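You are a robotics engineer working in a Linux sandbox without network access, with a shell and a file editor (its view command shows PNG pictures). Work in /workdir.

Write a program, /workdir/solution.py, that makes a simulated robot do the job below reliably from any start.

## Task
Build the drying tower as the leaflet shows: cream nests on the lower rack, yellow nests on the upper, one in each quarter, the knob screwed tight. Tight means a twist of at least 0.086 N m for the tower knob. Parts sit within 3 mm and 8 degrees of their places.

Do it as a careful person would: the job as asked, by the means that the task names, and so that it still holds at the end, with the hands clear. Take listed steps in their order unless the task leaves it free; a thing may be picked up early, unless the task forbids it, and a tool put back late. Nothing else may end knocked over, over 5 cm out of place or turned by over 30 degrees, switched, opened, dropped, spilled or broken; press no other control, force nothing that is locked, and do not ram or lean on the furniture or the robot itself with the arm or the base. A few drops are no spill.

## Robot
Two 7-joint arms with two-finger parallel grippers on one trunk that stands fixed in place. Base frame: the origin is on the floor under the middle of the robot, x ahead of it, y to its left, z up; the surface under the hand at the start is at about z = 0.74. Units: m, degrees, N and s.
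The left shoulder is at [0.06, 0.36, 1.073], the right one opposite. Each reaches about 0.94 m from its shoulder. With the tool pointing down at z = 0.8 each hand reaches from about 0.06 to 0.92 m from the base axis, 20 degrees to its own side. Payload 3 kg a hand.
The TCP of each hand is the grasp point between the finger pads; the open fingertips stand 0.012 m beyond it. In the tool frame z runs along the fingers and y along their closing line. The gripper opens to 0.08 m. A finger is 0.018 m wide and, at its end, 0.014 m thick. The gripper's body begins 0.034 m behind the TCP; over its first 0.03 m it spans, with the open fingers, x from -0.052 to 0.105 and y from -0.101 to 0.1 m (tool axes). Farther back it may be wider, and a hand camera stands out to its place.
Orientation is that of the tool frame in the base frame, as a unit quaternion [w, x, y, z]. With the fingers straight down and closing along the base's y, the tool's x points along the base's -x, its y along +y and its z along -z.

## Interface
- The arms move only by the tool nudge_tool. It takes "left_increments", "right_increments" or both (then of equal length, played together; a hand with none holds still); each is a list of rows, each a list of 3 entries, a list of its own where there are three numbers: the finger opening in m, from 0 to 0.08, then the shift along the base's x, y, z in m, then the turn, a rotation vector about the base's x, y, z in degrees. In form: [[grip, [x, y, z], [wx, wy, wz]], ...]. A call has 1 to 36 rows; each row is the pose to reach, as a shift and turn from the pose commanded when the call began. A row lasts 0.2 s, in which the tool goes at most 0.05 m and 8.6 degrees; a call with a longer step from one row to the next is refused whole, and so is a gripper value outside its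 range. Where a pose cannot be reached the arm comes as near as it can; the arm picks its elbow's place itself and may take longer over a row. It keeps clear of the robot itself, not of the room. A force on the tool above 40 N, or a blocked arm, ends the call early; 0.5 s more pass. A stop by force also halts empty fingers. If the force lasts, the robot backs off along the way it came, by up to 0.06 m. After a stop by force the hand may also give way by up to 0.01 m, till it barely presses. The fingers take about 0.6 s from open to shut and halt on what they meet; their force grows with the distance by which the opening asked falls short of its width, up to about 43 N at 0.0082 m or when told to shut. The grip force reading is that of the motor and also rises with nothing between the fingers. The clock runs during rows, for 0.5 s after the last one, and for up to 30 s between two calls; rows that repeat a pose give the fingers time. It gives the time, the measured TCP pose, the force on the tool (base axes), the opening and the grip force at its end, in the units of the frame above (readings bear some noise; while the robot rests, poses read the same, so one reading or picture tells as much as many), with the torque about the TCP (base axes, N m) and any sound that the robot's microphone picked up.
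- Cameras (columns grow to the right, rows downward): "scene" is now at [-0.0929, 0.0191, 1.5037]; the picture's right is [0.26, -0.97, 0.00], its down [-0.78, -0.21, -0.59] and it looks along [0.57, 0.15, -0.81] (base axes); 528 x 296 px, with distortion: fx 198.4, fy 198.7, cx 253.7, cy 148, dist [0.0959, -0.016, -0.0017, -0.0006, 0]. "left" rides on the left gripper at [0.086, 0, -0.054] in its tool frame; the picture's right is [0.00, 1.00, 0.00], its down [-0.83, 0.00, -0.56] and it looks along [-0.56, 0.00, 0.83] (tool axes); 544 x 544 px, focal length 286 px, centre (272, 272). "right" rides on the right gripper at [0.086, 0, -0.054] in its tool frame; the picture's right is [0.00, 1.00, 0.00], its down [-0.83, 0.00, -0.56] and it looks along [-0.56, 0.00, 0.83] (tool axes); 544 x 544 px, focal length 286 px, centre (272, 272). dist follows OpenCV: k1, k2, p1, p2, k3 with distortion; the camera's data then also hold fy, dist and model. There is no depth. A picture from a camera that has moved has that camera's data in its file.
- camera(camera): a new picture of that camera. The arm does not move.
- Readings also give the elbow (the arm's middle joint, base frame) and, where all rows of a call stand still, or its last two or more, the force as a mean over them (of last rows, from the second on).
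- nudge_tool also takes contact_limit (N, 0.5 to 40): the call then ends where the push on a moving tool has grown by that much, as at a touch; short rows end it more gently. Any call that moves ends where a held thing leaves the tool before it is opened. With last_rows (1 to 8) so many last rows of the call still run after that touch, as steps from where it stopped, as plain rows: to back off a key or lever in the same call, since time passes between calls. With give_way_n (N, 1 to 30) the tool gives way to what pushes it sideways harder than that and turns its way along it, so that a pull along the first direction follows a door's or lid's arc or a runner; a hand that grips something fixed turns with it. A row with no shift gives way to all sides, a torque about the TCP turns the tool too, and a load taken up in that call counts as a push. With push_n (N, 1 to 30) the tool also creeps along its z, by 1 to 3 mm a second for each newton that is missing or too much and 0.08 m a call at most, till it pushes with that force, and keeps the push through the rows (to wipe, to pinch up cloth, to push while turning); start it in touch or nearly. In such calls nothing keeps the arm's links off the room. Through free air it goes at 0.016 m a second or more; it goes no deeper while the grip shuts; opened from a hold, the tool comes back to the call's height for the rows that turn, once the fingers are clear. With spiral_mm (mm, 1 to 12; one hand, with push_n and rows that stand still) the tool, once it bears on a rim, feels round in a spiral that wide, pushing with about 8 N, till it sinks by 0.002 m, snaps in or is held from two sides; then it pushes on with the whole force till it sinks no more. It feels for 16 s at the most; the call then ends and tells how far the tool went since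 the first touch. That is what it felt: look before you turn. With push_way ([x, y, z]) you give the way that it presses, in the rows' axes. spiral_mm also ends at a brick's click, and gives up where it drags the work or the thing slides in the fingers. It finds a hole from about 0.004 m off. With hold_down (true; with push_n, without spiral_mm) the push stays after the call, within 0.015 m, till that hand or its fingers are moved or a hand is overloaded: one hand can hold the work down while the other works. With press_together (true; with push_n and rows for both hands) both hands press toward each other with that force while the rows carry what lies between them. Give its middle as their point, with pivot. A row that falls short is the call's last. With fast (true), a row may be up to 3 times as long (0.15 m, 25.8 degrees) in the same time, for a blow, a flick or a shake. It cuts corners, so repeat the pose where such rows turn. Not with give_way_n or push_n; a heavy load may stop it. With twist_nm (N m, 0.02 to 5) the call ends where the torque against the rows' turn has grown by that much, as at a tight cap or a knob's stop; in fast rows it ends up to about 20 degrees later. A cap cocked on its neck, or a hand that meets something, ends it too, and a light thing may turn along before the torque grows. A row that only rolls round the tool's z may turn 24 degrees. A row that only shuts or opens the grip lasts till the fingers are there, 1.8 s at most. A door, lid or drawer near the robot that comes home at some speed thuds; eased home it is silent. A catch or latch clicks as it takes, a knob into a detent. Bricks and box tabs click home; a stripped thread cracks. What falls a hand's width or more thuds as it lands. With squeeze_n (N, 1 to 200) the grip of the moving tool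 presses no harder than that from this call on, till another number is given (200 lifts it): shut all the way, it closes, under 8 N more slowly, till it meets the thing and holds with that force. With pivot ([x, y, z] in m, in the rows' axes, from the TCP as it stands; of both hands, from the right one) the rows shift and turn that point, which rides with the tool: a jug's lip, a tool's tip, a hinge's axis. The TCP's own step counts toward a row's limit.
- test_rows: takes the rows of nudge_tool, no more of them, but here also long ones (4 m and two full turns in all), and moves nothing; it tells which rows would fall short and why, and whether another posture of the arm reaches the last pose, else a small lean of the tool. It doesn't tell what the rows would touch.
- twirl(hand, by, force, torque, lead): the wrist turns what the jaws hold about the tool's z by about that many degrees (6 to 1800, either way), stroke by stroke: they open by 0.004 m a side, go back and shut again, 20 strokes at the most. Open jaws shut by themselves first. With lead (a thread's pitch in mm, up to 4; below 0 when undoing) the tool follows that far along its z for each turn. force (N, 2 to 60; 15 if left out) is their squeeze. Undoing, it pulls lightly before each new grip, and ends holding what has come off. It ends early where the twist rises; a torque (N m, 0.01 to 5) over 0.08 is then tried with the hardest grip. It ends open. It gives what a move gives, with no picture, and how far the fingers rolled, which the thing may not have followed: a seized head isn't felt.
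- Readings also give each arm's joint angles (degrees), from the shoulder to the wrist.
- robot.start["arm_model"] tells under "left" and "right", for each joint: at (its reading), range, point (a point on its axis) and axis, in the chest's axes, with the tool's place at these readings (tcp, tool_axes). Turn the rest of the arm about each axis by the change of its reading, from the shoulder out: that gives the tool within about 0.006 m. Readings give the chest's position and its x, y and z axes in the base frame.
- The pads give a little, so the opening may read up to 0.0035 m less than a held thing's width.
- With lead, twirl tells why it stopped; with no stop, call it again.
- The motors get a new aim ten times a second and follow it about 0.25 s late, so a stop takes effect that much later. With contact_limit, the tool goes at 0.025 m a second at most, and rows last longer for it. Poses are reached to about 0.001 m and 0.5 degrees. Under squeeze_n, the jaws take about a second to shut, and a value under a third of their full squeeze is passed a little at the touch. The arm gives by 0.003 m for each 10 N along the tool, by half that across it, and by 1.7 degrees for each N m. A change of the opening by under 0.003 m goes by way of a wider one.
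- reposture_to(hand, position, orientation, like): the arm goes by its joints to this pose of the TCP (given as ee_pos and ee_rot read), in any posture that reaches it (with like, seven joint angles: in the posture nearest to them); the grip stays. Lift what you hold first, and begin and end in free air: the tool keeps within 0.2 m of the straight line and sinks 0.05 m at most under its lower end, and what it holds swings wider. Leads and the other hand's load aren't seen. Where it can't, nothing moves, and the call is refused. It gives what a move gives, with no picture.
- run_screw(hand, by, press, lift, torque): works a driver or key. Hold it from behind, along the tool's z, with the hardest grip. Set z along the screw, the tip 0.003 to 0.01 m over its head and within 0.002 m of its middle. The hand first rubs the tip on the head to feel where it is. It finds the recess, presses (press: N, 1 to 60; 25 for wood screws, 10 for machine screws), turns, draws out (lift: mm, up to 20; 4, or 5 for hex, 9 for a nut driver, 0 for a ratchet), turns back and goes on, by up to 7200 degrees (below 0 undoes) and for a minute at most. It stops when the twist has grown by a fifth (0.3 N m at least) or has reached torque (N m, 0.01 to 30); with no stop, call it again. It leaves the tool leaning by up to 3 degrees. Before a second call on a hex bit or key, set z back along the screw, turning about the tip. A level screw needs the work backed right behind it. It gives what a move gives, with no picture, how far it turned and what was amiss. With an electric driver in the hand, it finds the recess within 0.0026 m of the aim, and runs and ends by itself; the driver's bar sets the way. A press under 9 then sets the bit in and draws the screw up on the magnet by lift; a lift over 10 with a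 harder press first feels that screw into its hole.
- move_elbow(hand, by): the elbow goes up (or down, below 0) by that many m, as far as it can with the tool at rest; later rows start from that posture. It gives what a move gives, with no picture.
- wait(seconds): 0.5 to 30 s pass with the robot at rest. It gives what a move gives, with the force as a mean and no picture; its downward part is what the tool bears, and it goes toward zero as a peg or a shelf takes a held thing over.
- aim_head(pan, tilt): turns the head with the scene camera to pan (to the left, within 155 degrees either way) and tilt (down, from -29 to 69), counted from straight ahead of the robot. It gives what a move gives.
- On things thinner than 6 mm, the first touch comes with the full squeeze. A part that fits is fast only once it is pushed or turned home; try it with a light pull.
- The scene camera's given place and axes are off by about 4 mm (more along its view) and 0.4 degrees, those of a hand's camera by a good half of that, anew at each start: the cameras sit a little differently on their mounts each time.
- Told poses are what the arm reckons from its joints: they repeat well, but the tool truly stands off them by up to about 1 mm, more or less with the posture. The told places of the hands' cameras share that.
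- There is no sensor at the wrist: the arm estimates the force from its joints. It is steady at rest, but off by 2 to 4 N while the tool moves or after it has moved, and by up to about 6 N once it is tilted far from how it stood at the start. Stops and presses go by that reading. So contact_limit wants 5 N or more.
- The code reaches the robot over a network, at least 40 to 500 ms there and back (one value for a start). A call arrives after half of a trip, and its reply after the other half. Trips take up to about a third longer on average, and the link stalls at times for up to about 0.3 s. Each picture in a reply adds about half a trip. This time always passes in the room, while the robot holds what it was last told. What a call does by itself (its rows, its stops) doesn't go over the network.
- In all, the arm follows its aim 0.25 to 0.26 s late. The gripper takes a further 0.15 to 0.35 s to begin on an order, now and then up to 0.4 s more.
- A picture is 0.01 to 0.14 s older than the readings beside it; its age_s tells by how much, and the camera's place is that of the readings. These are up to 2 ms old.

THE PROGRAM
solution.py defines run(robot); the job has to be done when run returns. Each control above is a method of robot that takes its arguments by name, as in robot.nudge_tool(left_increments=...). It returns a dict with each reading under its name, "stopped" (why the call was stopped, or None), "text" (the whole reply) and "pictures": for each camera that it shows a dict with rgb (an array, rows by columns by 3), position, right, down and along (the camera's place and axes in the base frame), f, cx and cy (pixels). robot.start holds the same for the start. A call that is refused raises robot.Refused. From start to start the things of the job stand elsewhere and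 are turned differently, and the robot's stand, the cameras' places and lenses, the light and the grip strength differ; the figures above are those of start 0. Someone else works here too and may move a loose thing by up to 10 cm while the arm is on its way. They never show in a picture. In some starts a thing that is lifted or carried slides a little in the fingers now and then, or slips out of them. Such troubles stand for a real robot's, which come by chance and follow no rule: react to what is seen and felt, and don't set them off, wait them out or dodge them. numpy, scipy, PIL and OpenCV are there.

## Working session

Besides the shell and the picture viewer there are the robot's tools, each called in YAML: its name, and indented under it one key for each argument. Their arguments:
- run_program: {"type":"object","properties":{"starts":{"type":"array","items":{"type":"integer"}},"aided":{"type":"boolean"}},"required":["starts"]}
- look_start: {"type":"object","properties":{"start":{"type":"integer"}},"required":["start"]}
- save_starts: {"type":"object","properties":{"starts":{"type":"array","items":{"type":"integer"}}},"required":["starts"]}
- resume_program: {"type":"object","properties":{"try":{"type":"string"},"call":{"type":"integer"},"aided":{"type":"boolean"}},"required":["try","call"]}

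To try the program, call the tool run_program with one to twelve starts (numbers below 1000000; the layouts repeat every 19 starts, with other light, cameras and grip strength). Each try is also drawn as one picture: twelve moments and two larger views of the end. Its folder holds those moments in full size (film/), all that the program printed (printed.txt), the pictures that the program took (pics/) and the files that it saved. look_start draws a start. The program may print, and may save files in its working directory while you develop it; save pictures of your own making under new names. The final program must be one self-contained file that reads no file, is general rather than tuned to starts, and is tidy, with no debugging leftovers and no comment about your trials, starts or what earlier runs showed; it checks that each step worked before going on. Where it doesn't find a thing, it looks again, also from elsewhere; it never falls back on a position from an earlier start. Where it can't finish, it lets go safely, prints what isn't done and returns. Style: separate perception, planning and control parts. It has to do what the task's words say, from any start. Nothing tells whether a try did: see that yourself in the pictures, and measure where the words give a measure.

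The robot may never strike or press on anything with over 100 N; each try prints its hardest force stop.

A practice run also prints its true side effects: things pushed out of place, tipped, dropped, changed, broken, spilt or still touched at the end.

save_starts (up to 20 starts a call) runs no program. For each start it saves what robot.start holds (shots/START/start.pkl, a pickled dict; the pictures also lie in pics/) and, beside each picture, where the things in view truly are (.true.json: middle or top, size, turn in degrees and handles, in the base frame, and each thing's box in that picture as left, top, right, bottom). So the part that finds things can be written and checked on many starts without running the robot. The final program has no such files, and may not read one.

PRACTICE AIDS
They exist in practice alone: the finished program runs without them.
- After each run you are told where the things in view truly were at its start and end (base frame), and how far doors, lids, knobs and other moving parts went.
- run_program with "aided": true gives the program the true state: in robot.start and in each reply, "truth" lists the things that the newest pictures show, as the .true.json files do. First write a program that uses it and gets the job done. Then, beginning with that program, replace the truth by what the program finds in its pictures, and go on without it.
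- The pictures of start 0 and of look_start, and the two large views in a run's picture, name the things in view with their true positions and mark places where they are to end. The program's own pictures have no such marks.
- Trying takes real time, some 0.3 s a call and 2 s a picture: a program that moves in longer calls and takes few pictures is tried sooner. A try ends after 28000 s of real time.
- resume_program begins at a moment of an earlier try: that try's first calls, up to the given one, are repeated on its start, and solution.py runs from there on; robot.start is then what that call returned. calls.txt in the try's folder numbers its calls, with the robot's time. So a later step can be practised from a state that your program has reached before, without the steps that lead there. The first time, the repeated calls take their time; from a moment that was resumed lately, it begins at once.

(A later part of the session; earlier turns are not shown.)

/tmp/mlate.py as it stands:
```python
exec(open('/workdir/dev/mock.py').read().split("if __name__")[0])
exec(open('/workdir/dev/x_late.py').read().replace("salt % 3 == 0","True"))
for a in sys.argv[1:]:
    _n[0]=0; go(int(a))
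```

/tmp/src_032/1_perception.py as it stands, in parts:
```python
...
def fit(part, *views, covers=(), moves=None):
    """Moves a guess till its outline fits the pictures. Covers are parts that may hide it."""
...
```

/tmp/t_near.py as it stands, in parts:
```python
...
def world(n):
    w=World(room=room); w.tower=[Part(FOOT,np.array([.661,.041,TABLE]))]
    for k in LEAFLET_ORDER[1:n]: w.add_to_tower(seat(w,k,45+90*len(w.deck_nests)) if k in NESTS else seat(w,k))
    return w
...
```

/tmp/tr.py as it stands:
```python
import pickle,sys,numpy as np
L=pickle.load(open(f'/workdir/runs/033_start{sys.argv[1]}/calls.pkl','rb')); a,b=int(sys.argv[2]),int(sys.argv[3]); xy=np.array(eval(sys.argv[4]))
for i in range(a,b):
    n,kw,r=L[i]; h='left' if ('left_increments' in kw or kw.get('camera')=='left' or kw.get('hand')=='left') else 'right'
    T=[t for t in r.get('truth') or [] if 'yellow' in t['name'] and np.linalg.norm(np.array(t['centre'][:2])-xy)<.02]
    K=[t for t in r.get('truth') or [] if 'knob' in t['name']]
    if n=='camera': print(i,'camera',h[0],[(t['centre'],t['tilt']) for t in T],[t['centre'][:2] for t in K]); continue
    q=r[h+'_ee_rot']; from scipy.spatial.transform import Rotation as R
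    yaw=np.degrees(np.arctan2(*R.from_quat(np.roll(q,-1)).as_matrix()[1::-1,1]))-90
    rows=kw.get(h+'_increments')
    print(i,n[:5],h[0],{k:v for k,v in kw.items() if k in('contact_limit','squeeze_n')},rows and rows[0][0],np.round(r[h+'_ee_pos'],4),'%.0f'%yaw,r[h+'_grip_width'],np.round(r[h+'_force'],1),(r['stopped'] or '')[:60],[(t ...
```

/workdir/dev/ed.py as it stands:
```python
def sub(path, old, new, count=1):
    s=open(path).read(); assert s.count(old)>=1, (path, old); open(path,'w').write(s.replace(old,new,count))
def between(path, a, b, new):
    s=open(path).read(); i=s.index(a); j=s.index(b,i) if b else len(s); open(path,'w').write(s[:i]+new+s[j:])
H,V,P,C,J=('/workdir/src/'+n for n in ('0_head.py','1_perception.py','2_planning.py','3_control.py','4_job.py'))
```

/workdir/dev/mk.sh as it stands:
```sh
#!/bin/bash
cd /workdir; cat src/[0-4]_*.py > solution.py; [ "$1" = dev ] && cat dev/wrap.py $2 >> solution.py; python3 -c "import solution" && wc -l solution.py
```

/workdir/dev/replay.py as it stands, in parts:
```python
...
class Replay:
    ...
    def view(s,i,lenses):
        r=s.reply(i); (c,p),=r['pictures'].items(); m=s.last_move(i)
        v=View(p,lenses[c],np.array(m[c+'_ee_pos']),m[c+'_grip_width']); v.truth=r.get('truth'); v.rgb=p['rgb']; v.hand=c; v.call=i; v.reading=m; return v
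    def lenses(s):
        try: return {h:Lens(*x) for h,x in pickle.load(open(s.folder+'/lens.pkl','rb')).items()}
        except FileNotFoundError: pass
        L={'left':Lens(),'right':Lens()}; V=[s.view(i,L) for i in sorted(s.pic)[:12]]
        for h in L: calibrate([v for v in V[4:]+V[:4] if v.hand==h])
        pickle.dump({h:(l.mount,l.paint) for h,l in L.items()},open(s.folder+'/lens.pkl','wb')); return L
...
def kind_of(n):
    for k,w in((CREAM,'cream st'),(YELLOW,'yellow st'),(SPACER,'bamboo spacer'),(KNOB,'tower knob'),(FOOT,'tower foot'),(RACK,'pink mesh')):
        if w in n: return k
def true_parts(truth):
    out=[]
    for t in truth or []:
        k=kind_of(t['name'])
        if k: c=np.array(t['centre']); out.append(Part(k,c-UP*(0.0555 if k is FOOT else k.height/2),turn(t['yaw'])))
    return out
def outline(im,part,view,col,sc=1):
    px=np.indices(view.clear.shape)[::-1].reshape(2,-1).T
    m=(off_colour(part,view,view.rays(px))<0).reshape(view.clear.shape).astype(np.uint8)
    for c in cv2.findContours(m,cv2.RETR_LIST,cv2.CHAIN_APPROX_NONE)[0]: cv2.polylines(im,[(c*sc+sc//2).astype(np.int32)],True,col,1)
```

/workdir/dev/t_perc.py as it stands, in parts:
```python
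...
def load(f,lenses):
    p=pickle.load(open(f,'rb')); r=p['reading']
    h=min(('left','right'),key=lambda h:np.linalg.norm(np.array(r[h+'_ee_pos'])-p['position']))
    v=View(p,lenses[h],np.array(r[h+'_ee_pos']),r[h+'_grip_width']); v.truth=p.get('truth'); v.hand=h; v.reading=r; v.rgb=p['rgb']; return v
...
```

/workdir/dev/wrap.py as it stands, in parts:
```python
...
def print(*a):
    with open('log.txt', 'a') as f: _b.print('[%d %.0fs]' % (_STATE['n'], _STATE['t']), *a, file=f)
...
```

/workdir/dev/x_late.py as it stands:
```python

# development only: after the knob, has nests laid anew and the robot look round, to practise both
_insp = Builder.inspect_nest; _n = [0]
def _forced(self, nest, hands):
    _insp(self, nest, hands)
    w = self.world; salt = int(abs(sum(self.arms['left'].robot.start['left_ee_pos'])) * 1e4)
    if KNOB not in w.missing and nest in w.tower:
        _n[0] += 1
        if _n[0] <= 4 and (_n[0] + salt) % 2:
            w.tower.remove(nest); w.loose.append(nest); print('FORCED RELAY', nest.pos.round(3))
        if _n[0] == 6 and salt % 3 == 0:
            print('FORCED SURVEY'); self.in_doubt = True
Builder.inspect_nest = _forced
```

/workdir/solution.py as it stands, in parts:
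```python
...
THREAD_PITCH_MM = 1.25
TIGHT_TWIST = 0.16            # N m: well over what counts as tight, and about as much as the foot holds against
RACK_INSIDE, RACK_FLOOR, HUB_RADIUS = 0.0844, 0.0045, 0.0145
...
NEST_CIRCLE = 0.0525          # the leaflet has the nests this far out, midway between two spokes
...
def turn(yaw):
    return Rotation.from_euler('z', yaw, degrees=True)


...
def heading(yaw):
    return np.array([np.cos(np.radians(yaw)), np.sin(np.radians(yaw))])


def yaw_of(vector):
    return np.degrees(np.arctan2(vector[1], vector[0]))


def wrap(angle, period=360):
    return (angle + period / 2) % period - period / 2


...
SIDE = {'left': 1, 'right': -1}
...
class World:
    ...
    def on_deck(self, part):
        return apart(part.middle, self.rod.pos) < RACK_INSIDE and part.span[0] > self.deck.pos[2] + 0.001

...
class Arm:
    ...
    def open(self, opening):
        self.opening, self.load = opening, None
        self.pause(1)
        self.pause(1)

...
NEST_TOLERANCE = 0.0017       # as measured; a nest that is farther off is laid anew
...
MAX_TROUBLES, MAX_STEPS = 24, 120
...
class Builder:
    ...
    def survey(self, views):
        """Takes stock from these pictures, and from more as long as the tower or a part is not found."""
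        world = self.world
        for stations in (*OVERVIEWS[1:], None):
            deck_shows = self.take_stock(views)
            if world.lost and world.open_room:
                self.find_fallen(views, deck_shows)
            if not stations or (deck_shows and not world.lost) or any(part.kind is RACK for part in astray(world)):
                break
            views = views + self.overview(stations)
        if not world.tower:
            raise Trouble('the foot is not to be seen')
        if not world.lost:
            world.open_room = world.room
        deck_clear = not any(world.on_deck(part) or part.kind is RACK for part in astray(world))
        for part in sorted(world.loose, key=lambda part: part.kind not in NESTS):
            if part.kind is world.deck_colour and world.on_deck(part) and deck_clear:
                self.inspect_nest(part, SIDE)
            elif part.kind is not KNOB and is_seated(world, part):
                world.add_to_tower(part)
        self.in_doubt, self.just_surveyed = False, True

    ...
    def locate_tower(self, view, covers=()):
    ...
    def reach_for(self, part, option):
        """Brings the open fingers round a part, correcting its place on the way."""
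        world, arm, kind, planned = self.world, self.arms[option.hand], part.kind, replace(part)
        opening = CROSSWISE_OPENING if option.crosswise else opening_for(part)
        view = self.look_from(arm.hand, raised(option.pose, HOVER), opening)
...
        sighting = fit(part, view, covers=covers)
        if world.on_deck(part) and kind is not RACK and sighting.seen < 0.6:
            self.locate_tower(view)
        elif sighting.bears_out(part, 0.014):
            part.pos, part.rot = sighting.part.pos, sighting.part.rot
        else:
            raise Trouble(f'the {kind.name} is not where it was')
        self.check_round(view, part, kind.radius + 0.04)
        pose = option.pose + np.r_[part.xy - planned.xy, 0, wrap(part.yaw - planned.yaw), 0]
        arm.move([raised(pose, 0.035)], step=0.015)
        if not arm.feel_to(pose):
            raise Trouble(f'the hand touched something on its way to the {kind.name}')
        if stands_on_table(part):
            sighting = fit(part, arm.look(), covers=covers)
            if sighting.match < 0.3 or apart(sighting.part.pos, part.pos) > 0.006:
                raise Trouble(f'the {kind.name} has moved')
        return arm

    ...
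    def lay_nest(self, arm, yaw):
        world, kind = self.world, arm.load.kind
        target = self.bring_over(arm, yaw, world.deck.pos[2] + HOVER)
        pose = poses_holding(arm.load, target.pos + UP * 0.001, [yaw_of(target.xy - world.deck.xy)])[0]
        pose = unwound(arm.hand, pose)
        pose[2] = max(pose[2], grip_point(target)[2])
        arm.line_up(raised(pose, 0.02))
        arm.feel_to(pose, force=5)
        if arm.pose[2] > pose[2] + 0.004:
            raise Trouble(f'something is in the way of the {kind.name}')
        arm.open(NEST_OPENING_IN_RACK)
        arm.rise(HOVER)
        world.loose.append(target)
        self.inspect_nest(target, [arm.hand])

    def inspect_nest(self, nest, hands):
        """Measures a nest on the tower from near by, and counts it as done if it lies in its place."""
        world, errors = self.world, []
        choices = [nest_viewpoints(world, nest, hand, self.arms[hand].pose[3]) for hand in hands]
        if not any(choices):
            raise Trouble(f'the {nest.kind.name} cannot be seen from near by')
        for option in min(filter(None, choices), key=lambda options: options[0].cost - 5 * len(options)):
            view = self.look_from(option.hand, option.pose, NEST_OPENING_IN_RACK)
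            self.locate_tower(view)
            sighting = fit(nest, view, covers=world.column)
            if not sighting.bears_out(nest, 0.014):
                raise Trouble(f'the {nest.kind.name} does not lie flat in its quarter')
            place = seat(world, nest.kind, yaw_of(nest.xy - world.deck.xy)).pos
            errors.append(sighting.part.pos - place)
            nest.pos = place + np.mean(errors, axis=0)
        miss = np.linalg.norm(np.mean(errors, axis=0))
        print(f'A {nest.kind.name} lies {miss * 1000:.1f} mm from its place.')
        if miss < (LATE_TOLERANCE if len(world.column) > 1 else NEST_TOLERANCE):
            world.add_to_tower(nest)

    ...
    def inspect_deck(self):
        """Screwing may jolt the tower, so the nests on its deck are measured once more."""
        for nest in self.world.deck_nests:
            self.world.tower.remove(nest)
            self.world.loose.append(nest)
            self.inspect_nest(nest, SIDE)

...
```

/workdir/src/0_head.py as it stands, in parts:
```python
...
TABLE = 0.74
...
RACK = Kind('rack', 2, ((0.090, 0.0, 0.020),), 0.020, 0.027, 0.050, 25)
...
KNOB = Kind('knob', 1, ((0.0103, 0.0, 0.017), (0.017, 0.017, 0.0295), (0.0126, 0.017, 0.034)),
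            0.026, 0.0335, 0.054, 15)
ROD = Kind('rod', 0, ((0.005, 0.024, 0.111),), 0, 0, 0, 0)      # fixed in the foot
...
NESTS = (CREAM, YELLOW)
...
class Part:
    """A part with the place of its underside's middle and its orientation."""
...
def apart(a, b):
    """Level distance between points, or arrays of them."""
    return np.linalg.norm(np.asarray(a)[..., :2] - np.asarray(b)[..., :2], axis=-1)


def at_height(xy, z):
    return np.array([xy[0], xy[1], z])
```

```bash
cd /workdir; export OMP_NUM_THREADS=1 OPENBLAS_NUM_THREADS=1; sed -n '/knob went/,$p' runs/033_start234/log.txt | cut -c1-150; python3 - <<'EOF'
import pickle,numpy as np,sys
sys.path.insert(0,'/workdir')
from solution import *
L=pickle.load(open('runs/033_start234/calls.pkl','rb'))
k=[i for i,c in enumerate(L) if c[0]=='twirl']
def show(i):
    T=L[i][2].get('truth') or []
    R=[t for t in T if 'pink mesh' in t['name'] and t['centre'][2]>.8]
    if not R: return
    R=R[0]; out=[]
    for t in T:
        if 'steamed' in t['name']:
            d=turn(-R['yaw']).apply(np.r_[np.array(t['centre'][:2])-R['centre'][:2],0])[:2]; a=yaw_of(d); a+=wrap(45-a,90)
            out.append((t['name'][0],round(wrap(a)),((d-NEST_CIRCLE*heading(a))*1000).round(1).tolist()))
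    print(i,R['centre'],R['yaw'],R['tilt'],sorted(out))
cams=[i for i,c in enumerate(L) if c[0]=='camera']
for i in [c for c in cams if c<k[0]][-1:]+[c for c in cams if c>k[-1]][:2]: show(i)
for i in k: print(i,L[i][2]['text'][:420].replace('\n',' | '))
EOF
python3 /tmp/tr.py 234 474 482 "(.531,.005)"; cat dev/replay.py
```

```text
[380 752s] The knob went 5.7 mm down the rod.
[383 926s] STOPPED twirl the twist at the wrist rose to the torque asked for
[395 948s] A yellow nest lies 1.0 mm from its place.
[395 948s] FORCED RELAY [0.584 0.055 0.822]
[399 955s] A yellow nest lies 2.6 mm from its place.
[409 981s] A yellow nest lies 3.4 mm from its place.
[413 988s] A yellow nest lies 2.9 mm from its place.
[434 1028s] A yellow nest lies 0.8 mm from its place.
[456 1070s] A yellow nest lies 2.7 mm from its place.
[476 1103s] A yellow nest lies 2.0 mm from its place.
[476 1103s] FORCED RELAY [0.531 0.005 0.822]
[480 1111s] Trouble: the hand touched something on its way to the yellow nest.
[493 1138s] stock [('yel', 0.582, -0.054, 0.822), ('yel', 0.637, -0.004, 0.822), ('yel', 0.585, 0.055, 0.822), ('yel', 0.532, 0.001, 0.822)] []
[501 1161s] A yellow nest lies 2.9 mm from its place.
[510 1185s] A yellow nest lies 3.5 mm from its place.
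[515 1196s] A yellow nest lies 1.0 mm from its place.
[521 1208s] A yellow nest lies 1.9 mm from its place.
[543 1251s] A yellow nest lies 1.4 mm from its place.
[563 1286s] A yellow nest lies 1.2 mm from its place.
[566 1294s] The tower is built and its knob is tight.
375 [0.584, 0.004, 0.828] -90.0 0 [('c', -135, [0.1, -0.9]), ('c', -45, [-0.1, -0.9]), ('c', 45, [-0.1, 0.9]), ('c', 135, [-0.9, -0.1]), ('y', -135, [-0.9, -0.9]), ('y', -45, [-0.1, 0.1]), ('y', 45, [-0.1, -1.1]), ('y', 135, [0.1, 0.9])]
388 [0.582, 0.004, 0.828] -136.0 0 [('c', -135, [0.3, 0.4]), ('c', -45, [0.3, 1.0]), ('c', 45, [0.4, 1.7]), ('c', 135, [0.4, 1.1]), ('y', -135, [1.0, 1.1]), ('y', -45, [1.0, 1.7]), ('y', 45, [2.5, 1.1]), ('y', 135, [1.8, 2.6])]
393 [0.582, 0.004, 0.828] -136.0 0 [('c', -135, [0.3, 0.4]), ('c', -45, [0.3, 1.0]), ('c', 45, [0.4, 1.7]), ('c', 135, [0.4, 1.1]), ('y', -135, [1.0, 1.1]), ('y', -45, [1.0, 1.7]), ('y', 45, [2.5, 1.1]), ('y', 135, [1.8, 2.6])]
381 time_s: 821.1 | left_ee_pos: [0.5829, 0.0038, 0.8692] | left_ee_rot: [-0.002, 0.996, -0.094, -0.001] | left_force: [0.1, 0.1, 1.5] | left_mean force: [0.02, 0.09, 0.45] | left_moment: [0.05, 0.09, 0.12] | left_grip_width: 0.0511 | left_finger_force: 0.1 | left_joint angles: [1.6, 35.5, 35.4, 107.4, -28.0, 46.2, -138.9] | left_elbow: [0.2969, 0.3061, 1.291] | right_ee_pos: [0.3802, -0.4396, 1.06] | right_ee_rot: [-0.002, 0.0, 1.0, -0.002] | 
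382 time_s: 889.1 | left_ee_pos: [0.5818, 0.0039, 0.8662] | left_ee_rot: [0.001, 0.814, -0.581, -0.004] | left_force: [-0.1, -1.6, 1.4] | left_mean force: [-0.25, -1.28, 1.1] | left_moment: [0.09, -0.15, -0.01] | left_grip_width: 0.0511 | left_finger_force: 0.1 | left_joint angles: [-8.7, 41.9, 47.7, 106.3, -39.7, 50.6, -192.3] | left_elbow: [0.3192, 0.3381, 1.2711] | right_ee_pos: [0.3802, -0.4397, 1.06] | right_ee_rot: [-0.002, 0.0, 1.0, -0
383 time_s: 926.2 | left_ee_pos: [0.5814, 0.0036, 0.8656] | left_ee_rot: [-0.004, 0.646, 0.764, 0.0] | left_force: [0.8, -0.2, -0.7] | left_mean force: [0.97, -0.37, -0.41] | left_moment: [0.03, 0.0, -0.06] | left_grip_width: 0.0511 | left_finger_force: 0.1 | left_joint angles: [16.9, 31.4, 18.6, 108.3, -14.1, 42.9, -36.9] | left_elbow: [0.2738, 0.268, 1.3019] | right_ee_pos: [0.3802, -0.4396, 1.06] | right_ee_rot: [-0.002, 0.0, 1.0, -0.002] | 
474 camera l [([0.532, 0.005, 0.83], 0)] [[0.581, 0.004]]
475 nudge l {} 0.06 [0.529  0.0047 0.8928] -141 0.0597 [ 0.9 -0.1  2. ]   
476 camera l [([0.532, 0.005, 0.83], 0)] [[0.581, 0.004]]
477 nudge l {} 0.06 [0.5312 0.0047 0.8922] -180 0.0597 [-0.1 -1.   0.3]   
478 camera l [([0.532, 0.005, 0.83], 0)] [[0.581, 0.004]]
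479 nudge l {} 0.06 [0.5288 0.0052 0.8781] -180 0.0597 [ 2.3 -0.4  1.5]   
480 nudge l {'contact_limit': 6} 0.06 [0.5291 0.0056 0.8414] -180 0.0597 [ 0.1 -0.3  2.3] stopped in row 8 (left hand): the force on the tool changed   
481 nudge l {} 0.06 [0.5289 0.0054 0.906 ] -180 0.0597 [-0.2 -0.2  0.7]   
"""Offline replay: R = Replay(folder); feeds recorded replies to the current source."""
import pickle,glob,json,cv2,numpy as np,sys,builtins
SRC=''.join(open(f).read() for f in sorted(glob.glob('/workdir/src/[0-4]_*.py')))
exec(compile(SRC,'solution_src','exec'))
class End(BaseException): pass
class Replay:
    class Refused(Exception): pass
    def __init__(s,folder,upto=10**9):
        s.folder=folder; s.L=pickle.load(open(folder+'/calls.pkl','rb')); s.i=0; s.upto=upto
        files=[f for f in sorted(glob.glob(folder+'/pics/*.png'),key=lambda f:int(f.split('/')[-1].split('_')[0])) if not f.split('/')[-1].startswith('000_')]
        cams=[i for i,c in enumerate(s.L) if c[0]=='camera']
        s.pic=dict(zip(cams,files)); s.start=s.L[0][2]
    def reply(s,i):
        r=dict(s.L[i][2])
        if i in s.pic:
            (c,p),=r['pictures'].items(); r['pictures']={c:dict(p,rgb=cv2.imread(s.pic[i])[...,::-1].copy())}
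        return r
    def last_move(s,i):
        while 'time_s' not in s.L[i][2] or 'left_ee_pos' not in s.L[i][2]: i-=1
        return s.L[i][2]
    def view(s,i,lenses):
        r=s.reply(i); (c,p),=r['pictures'].items(); m=s.last_move(i)
        v=View(p,lenses[c],np.array(m[c+'_ee_pos']),m[c+'_grip_width']); v.truth=r.get('truth'); v.rgb=p['rgb']; v.hand=c; v.call=i; v.reading=m; return v
    def lenses(s):
        try: return {h:Lens(*x) for h,x in pickle.load(open(s.folder+'/lens.pkl','rb')).items()}
        except FileNotFoundError: pass
        L={'left':Lens(),'right':Lens()}; V=[s.view(i,L) for i in sorted(s.pic)[:12]]
        for h in L: calibrate([v for v in V[4:]+V[:4] if v.hand==h])
        pickle.dump({h:(l.mount,l.paint) for h,l in L.items()},open(s.folder+'/lens.pkl','wb')); return L
    def __getattr__(s,name):
        def call(**kw):
            s.i+=1
            if s.i>=len(s.L) or s.i>s.upto or s.L[s.i][0]!=name: builtins.print('END at',s.i,name); raise End
            return s.reply(s.i)
        return call
def kind_of(n):
    for k,w in((CREAM,'cream st'),(YELLOW,'yellow st'),(SPACER,'bamboo spacer'),(KNOB,'tower knob'),(FOOT,'tower foot'),(RACK,'pink mesh')):
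        if w in n: return k
def true_parts(truth):
    out=[]
    for t in truth or []:
        k=kind_of(t['name'])
        if k: c=np.array(t['centre']); out.append(Part(k,c-UP*(0.0555 if k is FOOT else k.height/2),turn(t['yaw'])))
    return out
def outline(im,part,view,col,sc=1):
    px=np.indices(view.clear.shape)[::-1].reshape(2,-1).T
    m=(off_colour(part,view,view.rays(px))<0).reshape(view.clear.shape).astype(np.uint8)
    for c in cv2.findContours(m,cv2.RETR_LIST,cv2.CHAIN_APPROX_NONE)[0]: cv2.polylines(im,[(c*sc+sc//2).astype(np.int32)],True,col,1)
```

```bash
cd /workdir; export OMP_NUM_THREADS=1 OPENBLAS_NUM_THREADS=1; python3 - <<'EOF'
import pickle,numpy as np,glob
for f in sorted(glob.glob('runs/0[23]*/calls.pkl'))[-60:]:
    try: L=pickle.load(open(f,'rb'))
    except Exception: continue
    k=[i for i,c in enumerate(L) if c[0]=='twirl']
    if not k or not L[k[-1]][2].get('truth'): continue
    def y(i,name,dirn):
        while 0<=i<len(L):
            T=[t for t in L[i][2].get('truth') or [] if name in t['name'] and (name!='pink' or t['centre'][2]>.8)]
            if L[i][0]=='camera' and T: return T[0]['yaw']
            i+=dirn
        return np.nan
    r=L[k[-1]][2]; h=L[k[-1]][1]['hand']
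    extra={a:b for a,b in r.items() if not a.startswith(('left_','right_','chest','head')) and a not in('text','truth','pictures','time_s','stopped')}
    t=r['text'].split('\n'); 
    print(f[5:17],h[0],L[k[-1]][1]['torque'],'turn %.0f'%((y(k[-1],'pink',1)-y(k[0],'pink',-1)+180)%360-180),'j7',L[k[0]-1][2].get(h+'_joint angles',[0]*7)[6],r[h+'_joint angles'][6],extra)
print([l for l in t if not l.startswith(('left_','right_','chest','head'))])
EOF
```

```text
020_start40/ r 0.16 turn -12 j7 8.0 -26.4 {'fingers rolled': 235.0, 'strokes': 4}
021_start54/ r 0.16 turn -4 j7 33.0 -14.0 {'fingers rolled': 261.0, 'strokes': 4}
022_start55/ r 0.16 turn 4 j7 -38.2 -71.1 {'fingers rolled': 200.0, 'strokes': 4}
023_start57/ l 0.16 turn -2 j7 14.7 -142.6 {'fingers rolled': 312.0, 'strokes': 4}
023_start58/ r 0.16 turn -1 j7 -60.0 63.9 {'fingers rolled': 135.0, 'strokes': 3}
023_start59/ r 0.16 turn -6 j7 -40.9 -20.6 {'fingers rolled': 184.0, 'strokes': 4}
023_start60/ l 0.16 turn -6 j7 -58.5 -16.8 {'fingers rolled': 210.0, 'strokes': 4}
023_start61/ r 0.16 turn -6 j7 51.1 5.7 {'fingers rolled': 286.0, 'strokes': 4}
023_start62/ r 0.16 turn 5 j7 53.6 -36.9 {'fingers rolled': 364.0, 'strokes': 5}
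023_start63/ l 0.16 turn -4 j7 -48.5 -6.6 {'fingers rolled': 209.0, 'strokes': 4}
023_start64/ r 0.16 turn -2 j7 6.0 -32.0 {'fingers rolled': 235.0, 'strokes': 4}
023_start65/ l 0.16 turn -2 j7 -39.3 -52.2 {'fingers rolled': 184.0, 'strokes': 4}
025_start56/ l 0.16 turn -4 j7 -37.7 -52.6 {'fingers rolled': 184.0, 'strokes': 4}
026_start66/ r 0.16 turn -2 j7 -35.7 -18.0 {'fingers rolled': 184.0, 'strokes': 4}
028_start67/ l 0.16 turn -7 j7 -40.5 -54.5 {'fingers rolled': 184.0, 'strokes': 4}
033_start231 l 0.16 turn -5 j7 -48.3 -53.1 {'fingers rolled': 184.0, 'strokes': 4}
033_start232 r 0.16 turn -8 j7 -41.2 -67.6 {'fingers rolled': 209.0, 'strokes': 4}
033_start233 l 0.16 turn -5 j7 -37.9 -5.3 {'fingers rolled': 209.0, 'strokes': 4}
033_start234 l 0.16 turn -46 j7 20.1 -36.9 {'fingers rolled': 184.0, 'strokes': 4}
033_start235 r 0.16 turn -3 j7 -52.9 -25.9 {'fingers rolled': 184.0, 'strokes': 4}
033_start236 r 0.16 turn -1 j7 -56.1 -21.6 {'fingers rolled': 184.0, 'strokes': 4}
033_start237 l 0.16 turn -7 j7 -7.0 -135.5 {'fingers rolled': 135.0, 'strokes': 3}
033_start239 r 0.16 turn -2 j7 -19.3 -51.8 {'fingers rolled': 209.0, 'strokes': 4}
033_start245 l 0.16 turn -12 j7 -48.0 -9.9 {'fingers rolled': 209.0, 'strokes': 4}
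033_start248 l 0.16 turn -8 j7 -34.5 -50.5 {'fingers rolled': 183.0, 'strokes': 4}
['time_s: 919.3', 'fingers rolled: 183.0', 'strokes: 4', 'stopped: the twist at the wrist rose to the torque asked for']
```

```bash
cd /workdir; export OMP_NUM_THREADS=1 OPENBLAS_NUM_THREADS=1; cat > /tmp/thover.py <<'EOF'
exec(open('/workdir/dev/replay.py').read())
# hover pictures before a nest on the deck is gripped: fit against truth, along the tool's x (toward the camera) and y
for run in sys.argv[1:]:
    R=Replay('runs/'+run); Ls=R.lenses(); L=R.L; out=[]
    for i in sorted(R.pic):
        if i+3<len(L) and L[i+2][1].get('contact_limit')==6 and L[i+3][1].get('squeeze_n')==3:
            v=R.view(i,Ls); P=true_parts(v.truth)
            N=[p for p in P if p.kind in NESTS and apart(p.pos,v.tcp)<.012 and p.pos[2]>.76]
            racks=[p for p in P if p.kind is RACK and p.pos[2]>.755]
            if not N or not racks: continue
            n=N[0]; c=racks[0].xy; knob=[p for p in P if p.kind is KNOB and apart(p.pos,c)<.005]
            cov=[Part(ROD,at_height(c,TABLE))]+knob
            s=fit(n,v,covers=cov); x=(v.origin-v.tcp)[:2]; x/=np.linalg.norm(x); e=(s.part.xy-n.xy)*1000
            out.append('%s%s seen %.2f x %.1f y %.1f'%(n.kind.name[0],'K' if knob else '-',s.seen,e@x,e@[-x[1],x[0]]))
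    print(run[-3:],' | '.join(out),flush=True)
EOF
(python3 /tmp/thover.py 033_start231 033_start232 033_start233 033_start234 033_start235 > /tmp/a.txt 2>&1 &); python3 /tmp/thover.py 033_start236 033_start237 033_start239 033_start245 033_start248; sleep 3; cat /tmp/a.txt
```

```text
236 c- seen 0.45 x -3.0 y 0.1 | cK seen 0.00 x 12.2 y -2.5 | cK seen 0.00 x 9.0 y -2.0
237 c- seen 0.28 x -1.5 y 0.0 | cK seen 0.00 x 7.4 y -1.4 | cK seen 0.00 x 5.0 y -1.0 | cK seen 0.00 x 6.8 y -1.3 | cK seen 0.00 x 6.1 y -1.1 | cK seen 0.00 x 6.0 y -1.2 | cK seen 0.00 x 11.9 y -10.5 | cK seen 0.00 x 4.7 y -3.4 | cK seen 0.00 x 5.4 y -4.4 | cK seen 0.00 x 4.5 y -0.6 | cK seen 0.00 x 6.7 y -5.2 | cK seen 0.00 x 4.9 y -3.7 | cK seen 0.00 x 5.7 y -4.5 | cK seen 0.00 x 6.2 y -4.6 | cK seen 0.00 x 6.0 y -4.2 | cK seen 0.00 x 6.0 y -4.2 | cK seen 0.00 x 5.8 y -0.8 | cK seen 0.00 x 5.8 y -1.2
239 c- seen 0.42 x -1.0 y 0.6 | c- seen 0.43 x -0.6 y 0.2 | cK seen 0.00 x 10.3 y 0.7
245 c- seen 0.88 x 4.2 y -2.7 | cK seen 0.00 x 11.4 y 2.4 | cK seen 0.00 x 10.0 y -1.7
248 cK seen 0.00 x 9.6 y 3.4 | cK seen 0.00 x 9.2 y -5.3 | cK seen 0.00 x 5.2 y 0.2
231 c- seen 0.74 x 18.3 y 0.7 | cK seen 0.00 x 7.6 y 0.1 | cK seen 0.00 x 6.5 y -0.5
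232 c- seen 0.39 x -1.0 y 1.3 | c- seen 0.76 x 20.2 y -6.1 | cK seen 0.00 x 8.7 y -0.7 | cK seen 0.00 x 10.3 y 1.6
233 c- seen 0.42 x -0.8 y -0.8 | c- seen 0.37 x -0.2 y 0.9 | c- seen 0.39 x -1.5 y 1.8 | y- seen 1.00 x 1.2 y -1.1 | y- seen 1.00 x -0.9 y -0.6 | c- seen 0.86 x 5.3 y 3.6 | c- seen 1.00 x 2.3 y 0.4 | cK seen 0.00 x 7.2 y -0.2 | cK seen 0.00 x 6.1 y 0.2 | cK seen 1.00 x 2.1 y -3.0
234 c- seen 0.79 x 17.9 y -4.1 | cK seen 0.00 x 7.4 y -0.9 | cK seen 0.00 x 4.2 y -0.2 | cK seen 0.00 x 1.8 y 0.1 | cK seen 0.00 x 10.8 y -0.3 | cK seen 0.00 x 11.2 y -1.1
235 cK seen 0.00 x 5.0 y -0.5 | cK seen 0.00 x 8.6 y 5.2
```

```bash
cd /workdir; export OMP_NUM_THREADS=1 OPENBLAS_NUM_THREADS=1; sed -i 's/n=N\[0\];/n=max(N,key=lambda p:p.pos[2]);/' /tmp/thover.py; (python3 /tmp/thover.py 033_start231 033_start232 033_start233 033_start234 033_start235 > /tmp/a.txt 2>&1 &); python3 /tmp/thover.py 033_start236 033_start237 033_start239 033_start245 033_start248; sleep 3; cat /tmp/a.txt; python3 - <<'EOF'
exec(open('/workdir/dev/replay.py').read())
R=Replay('runs/033_start237'); Ls=R.lenses(); ims=[]
for i in (457,451,455):
    v=R.view(i,Ls); P=true_parts(v.truth); im=cv2.resize(v.rgb[...,::-1],None,fx=2,fy=2,interpolation=cv2.INTER_CUBIC)
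    n=max([p for p in P if p.kind in NESTS and apart(p.pos,v.tcp)<.012],key=lambda p:p.pos[2]); k=[p for p in P if p.kind is KNOB][0]
    s=fit(n,v,covers=[k,Part(ROD,at_height(k.xy,TABLE))])
    outline(im,n,v,(0,255,0),2); outline(im,s.part,v,(255,0,0),2); outline(im,k,v,(255,255,255),2); ims.append(im[200:800,294:794])
cv2.imwrite('/tmp/hover.png',np.hstack(ims))
EOF
```

```text
236 c- seen 0.45 x -3.0 y 0.1 | yK seen 0.77 x -1.1 y 0.4 | yK seen 0.75 x -0.8 y 0.7
237 c- seen 0.28 x -1.5 y 0.0 | yK seen 0.74 x -3.3 y 0.7 | yK seen 0.70 x -3.2 y 0.5 | yK seen 0.71 x -3.2 y 0.9 | yK seen 0.71 x -2.6 y 1.0 | yK seen 0.68 x -1.7 y 0.5 | yK seen 0.81 x -3.9 y 1.2 | yK seen 0.70 x -2.9 y 1.6 | yK seen 0.70 x -2.8 y 1.7 | yK seen 0.70 x -3.2 y 1.2 | yK seen 0.72 x -3.3 y 1.6 | yK seen 0.71 x -3.2 y 1.5 | yK seen 0.71 x -3.0 y 1.5 | yK seen 0.72 x -3.1 y 2.1 | yK seen 0.72 x -2.6 y 2.2 | yK seen 0.71 x -2.6 y 1.7 | yK seen 0.71 x -2.0 y 0.5 | yK seen 0.67 x -0.3 y 0.6
239 c- seen 0.42 x -1.0 y 0.6 | c- seen 0.43 x -0.6 y 0.2 | yK seen 0.80 x -1.2 y -0.3
245 y- seen 1.00 x 1.3 y 0.7 | yK seen 0.77 x -0.4 y 1.0 | yK seen 0.81 x -3.6 y -0.4
248 yK seen 0.81 x -3.9 y -0.5 | yK seen 0.77 x -1.3 y 0.6 | yK seen 0.67 x -0.8 y 0.6
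231 y- seen 1.00 x -1.2 y -0.6 | yK seen 0.70 x -0.7 y -0.1 | yK seen 0.75 x -1.9 y -0.5
232 c- seen 0.39 x -1.0 y 1.3 | y- seen 1.00 x -1.7 y 0.4 | yK seen 0.77 x -2.7 y -0.4 | yK seen 0.80 x -2.1 y 0.5
233 c- seen 0.42 x -0.8 y -0.8 | c- seen 0.37 x -0.2 y 0.9 | c- seen 0.39 x -1.5 y 1.8 | y- seen 1.00 x 1.2 y -1.1 | y- seen 1.00 x -0.9 y -0.6 | y- seen 1.00 x -1.2 y -0.7 | y- seen 0.89 x -0.5 y -1.1 | yK seen 0.79 x -3.4 y -0.6 | yK seen 0.73 x -3.4 y -0.9 | yK seen 0.88 x -0.2 y -1.3
234 y- seen 1.00 x 0.4 y 0.9 | yK seen 0.72 x -1.0 y 1.0 | yK seen 0.78 x -5.2 y -0.3 | yK seen 0.72 x -5.5 y 0.4 | yK seen 0.81 x -2.4 y 1.0 | yK seen 0.83 x -2.6 y -0.7
235 yK seen 0.74 x -2.7 y -0.7 | yK seen 0.75 x -1.2 y -0.1
```

View /tmp/hover.png

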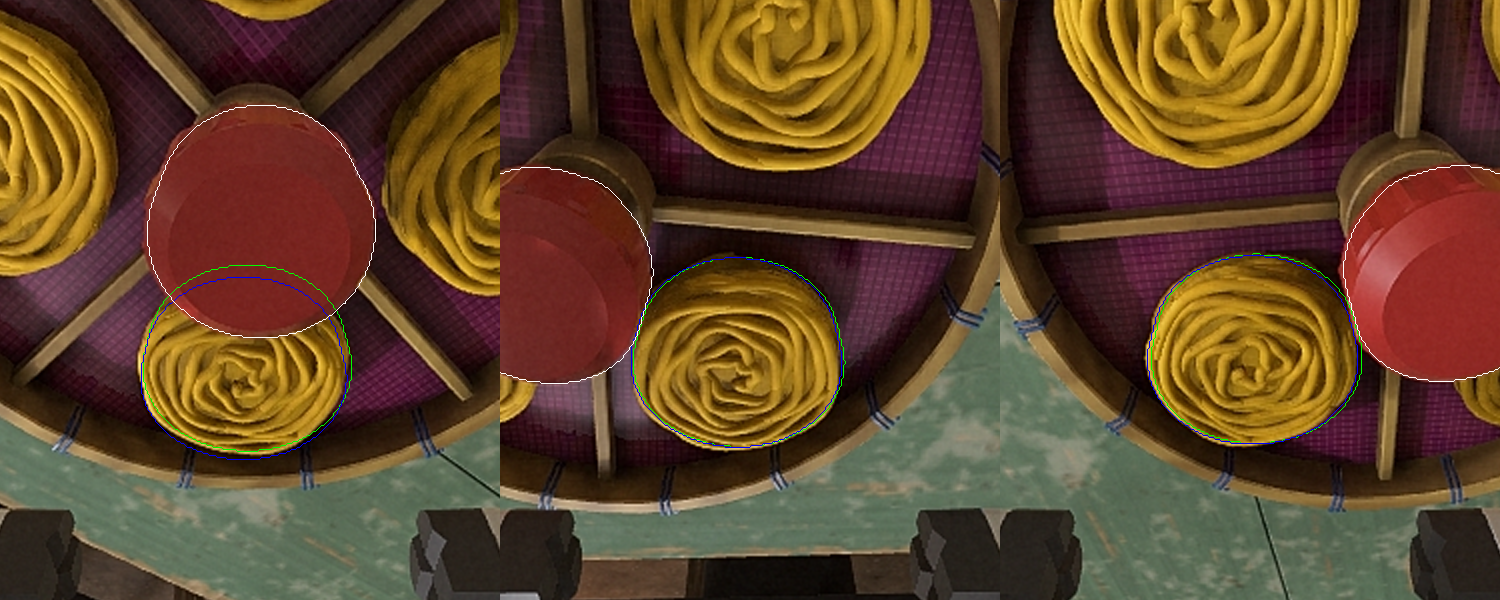

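```bash
cd /workdir; export OMP_NUM_THREADS=1 OPENBLAS_NUM_THREADS=1; cat > /tmp/e3.py <<'EOF'
exec(open('/workdir/dev/ed.py').read())
sub(J,'LATE_TOLERANCE = 0.0025       # the same, once the next part of the leaflet is on','LATE_TOLERANCE = 0.0023       # the same, for one that is measured again once the spacer or knob is on')
sub(J,'''        if world.on_deck(part) and kind is not RACK and sighting.seen < 0.6:
            self.locate_tower(view)
''','''        if world.on_deck(part) and kind is not RACK and sighting.seen < 0.86:
            self.locate_tower(view)      # the part is partly hidden, so its earlier measurement is the better one
''')
sub(J,"self.inspect_nest(part, SIDE)","self.inspect_nest(part, SIDE, LATE_TOLERANCE if len(world.column) > 1 else NEST_TOLERANCE)")
sub(J,"self.inspect_nest(target, [arm.hand])","self.inspect_nest(target, [arm.hand], NEST_TOLERANCE)")
sub(J,"self.inspect_nest(nest, SIDE)","self.inspect_nest(nest, SIDE, LATE_TOLERANCE)")
sub(J,"def inspect_nest(self, nest, hands):","def inspect_nest(self, nest, hands, tolerance):")
sub(J,"if miss < (LATE_TOLERANCE if len(world.column) > 1 else NEST_TOLERANCE):","if miss < tolerance:")
sub(H,"# N m: well over what counts as tight, and about as much as the foot holds against","# N m: well over what counts as tight")
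sub('/workdir/dev/x_late.py',"def _forced(self, nest, hands):\n    _insp(self, nest, hands)","def _forced(self, nest, hands, tol):\n    _insp(self, nest, hands, tol)")
EOF
python3 /tmp/e3.py; dev/mk.sh; awk 'length>120' solution.py; diff /tmp/solution_032.py solution.py; (timeout 200 python3 /tmp/mlate.py 2 > /tmp/a.txt 2>&1 &); timeout 200 python3 dev/mockdrop.py 3:yellow:deck 2>&1 | tail -8 | cut -c1-200; tail -9 /tmp/a.txt | cut -c1-200
```

```text
1929 solution.py
56c56
< TIGHT_TWIST = 0.16            # N m: well over what counts as tight, and under what turns the whole tower
---
> TIGHT_TWIST = 0.16            # N m: well over what counts as tight
686a687,692
>     def column(self):
>         """The rod and what sits on it over the deck; these may hide a nest."""
>         over_deck = [part for part in self.tower if part.pos[2] > self.deck.pos[2]]
>         return [self.rod] + [part for part in over_deck if part.kind not in NESTS]
> 
>     @property
1419c1425
< LATE_TOLERANCE = 0.0023       # the same, once the next part of the leaflet is on
---
> LATE_TOLERANCE = 0.0023       # the same, for one that is measured again once the spacer or knob is on
1526c1532
<                     world.admit(find_in_rack(kind, rack, views, [world.rod]))
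---
>                     world.admit(find_in_rack(kind, rack, views, world.column))
1565c1571
<                 self.inspect_nest(part, SIDE)
---
>                 self.inspect_nest(part, SIDE, LATE_TOLERANCE if len(world.column) > 1 else NEST_TOLERANCE)
1581c1587
<     def check_nests(self, view, covers=()):
---
>     def check_nests(self, view):
1583c1589
<             sighting = fit(nest, view, covers=[self.world.rod, *covers])
---
>             sighting = fit(nest, view, covers=self.world.column)
1605c1611
<         covers = [] if kind is FOOT or (kind is KNOB and world.on_rod(part)) else [world.rod]
---
>         covers = [] if kind is FOOT or (kind is KNOB and world.on_rod(part)) else world.column
1607,1608c1613,1614
<         if world.on_deck(part) and kind is not RACK and sighting.seen < 0.6:
<             self.locate_tower(view)
---
>         if world.on_deck(part) and kind is not RACK and sighting.seen < 0.86:
>             self.locate_tower(view)      # the part is partly hidden, so its earlier measurement is the better one
1715c1721
<         self.inspect_nest(target, [arm.hand])
---
>         self.inspect_nest(target, [arm.hand], NEST_TOLERANCE)
1717c1723
<     def inspect_nest(self, nest, hands):
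---
>     def inspect_nest(self, nest, hands, tolerance):
1726c1732
<             sighting = fit(nest, view, covers=[world.rod])
---
>             sighting = fit(nest, view, covers=world.column)
1734c1740
<         if miss < (LATE_TOLERANCE if world.stack_top > world.deck.span[1] + 0.01 else NEST_TOLERANCE):
---
>         if miss < tolerance:
1787c1793
<                 return self.check_nests(view, [knob])
---
>                 return self.inspect_deck()
1788a1795,1801
> 
>     def inspect_deck(self):
>         """Screwing may jolt the tower, so the nests on its deck are measured once more."""
>         for nest in self.world.deck_nests:
>             self.world.tower.remove(nest)
>             self.world.loose.append(nest)
>             self.inspect_nest(nest, SIDE, LATE_TOLERANCE)
== 3:yellow:deck
   DROP [ 0.5358 -0.0566  0.8404] [0.04 0.47 0.88]
  [182 331s] Trouble: the yellow nest slipped out of the fingers.
<string>:46: RuntimeWarning: invalid value encountered in arccos
   let go at tilt 28 yellow nest [ 0.611 -0.09   0.84 ] low 0.823 lean nan
  [228 416s] Bringing a yellow nest nearer.
  [389 886s] The tower is built and its knob is tight.
3 13 ('nests max 1.1', [('foo', 0.74), ('rac', 0.818), ('rac', 0.764), ('spa', 0.784), ('kno', 0.838)]) 39s
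  [337 762s] A yellow nest lies 0.4 mm from its place.
  [341 768s] A yellow nest lies 0.9 mm from its place.
  [341 768s] FORCED RELAY [ 0.614 -0.024  0.822]
  [347 783s] A yellow nest lies 0.3 mm from its place.
  [354 799s] A yellow nest lies 0.8 mm from its place.
  [354 799s] FORCED RELAY [ 0.615 -0.097  0.822]
  [372 826s] A yellow nest lies 0.7 mm from its place.
  [388 852s] A yellow nest lies 0.7 mm from its place.
  [388 852s] FORCED SURVEY
```

```bash
cd /workdir; cp solution.py /tmp/solution_034.py; cp -r src /tmp/src_034; md5sum solution.py; tail -8 solution.py
```

```text
5da1d87bc000af96c49d409697afcfd6  solution.py


def run(robot):
    builder = Builder(robot)
    builder.build()
    builder.finish()
    left = [kind.name for kind in builder.world.missing]
    print(f'Not done: {", ".join(left)}.' if left else 'The tower is built and its knob is tight.')
```

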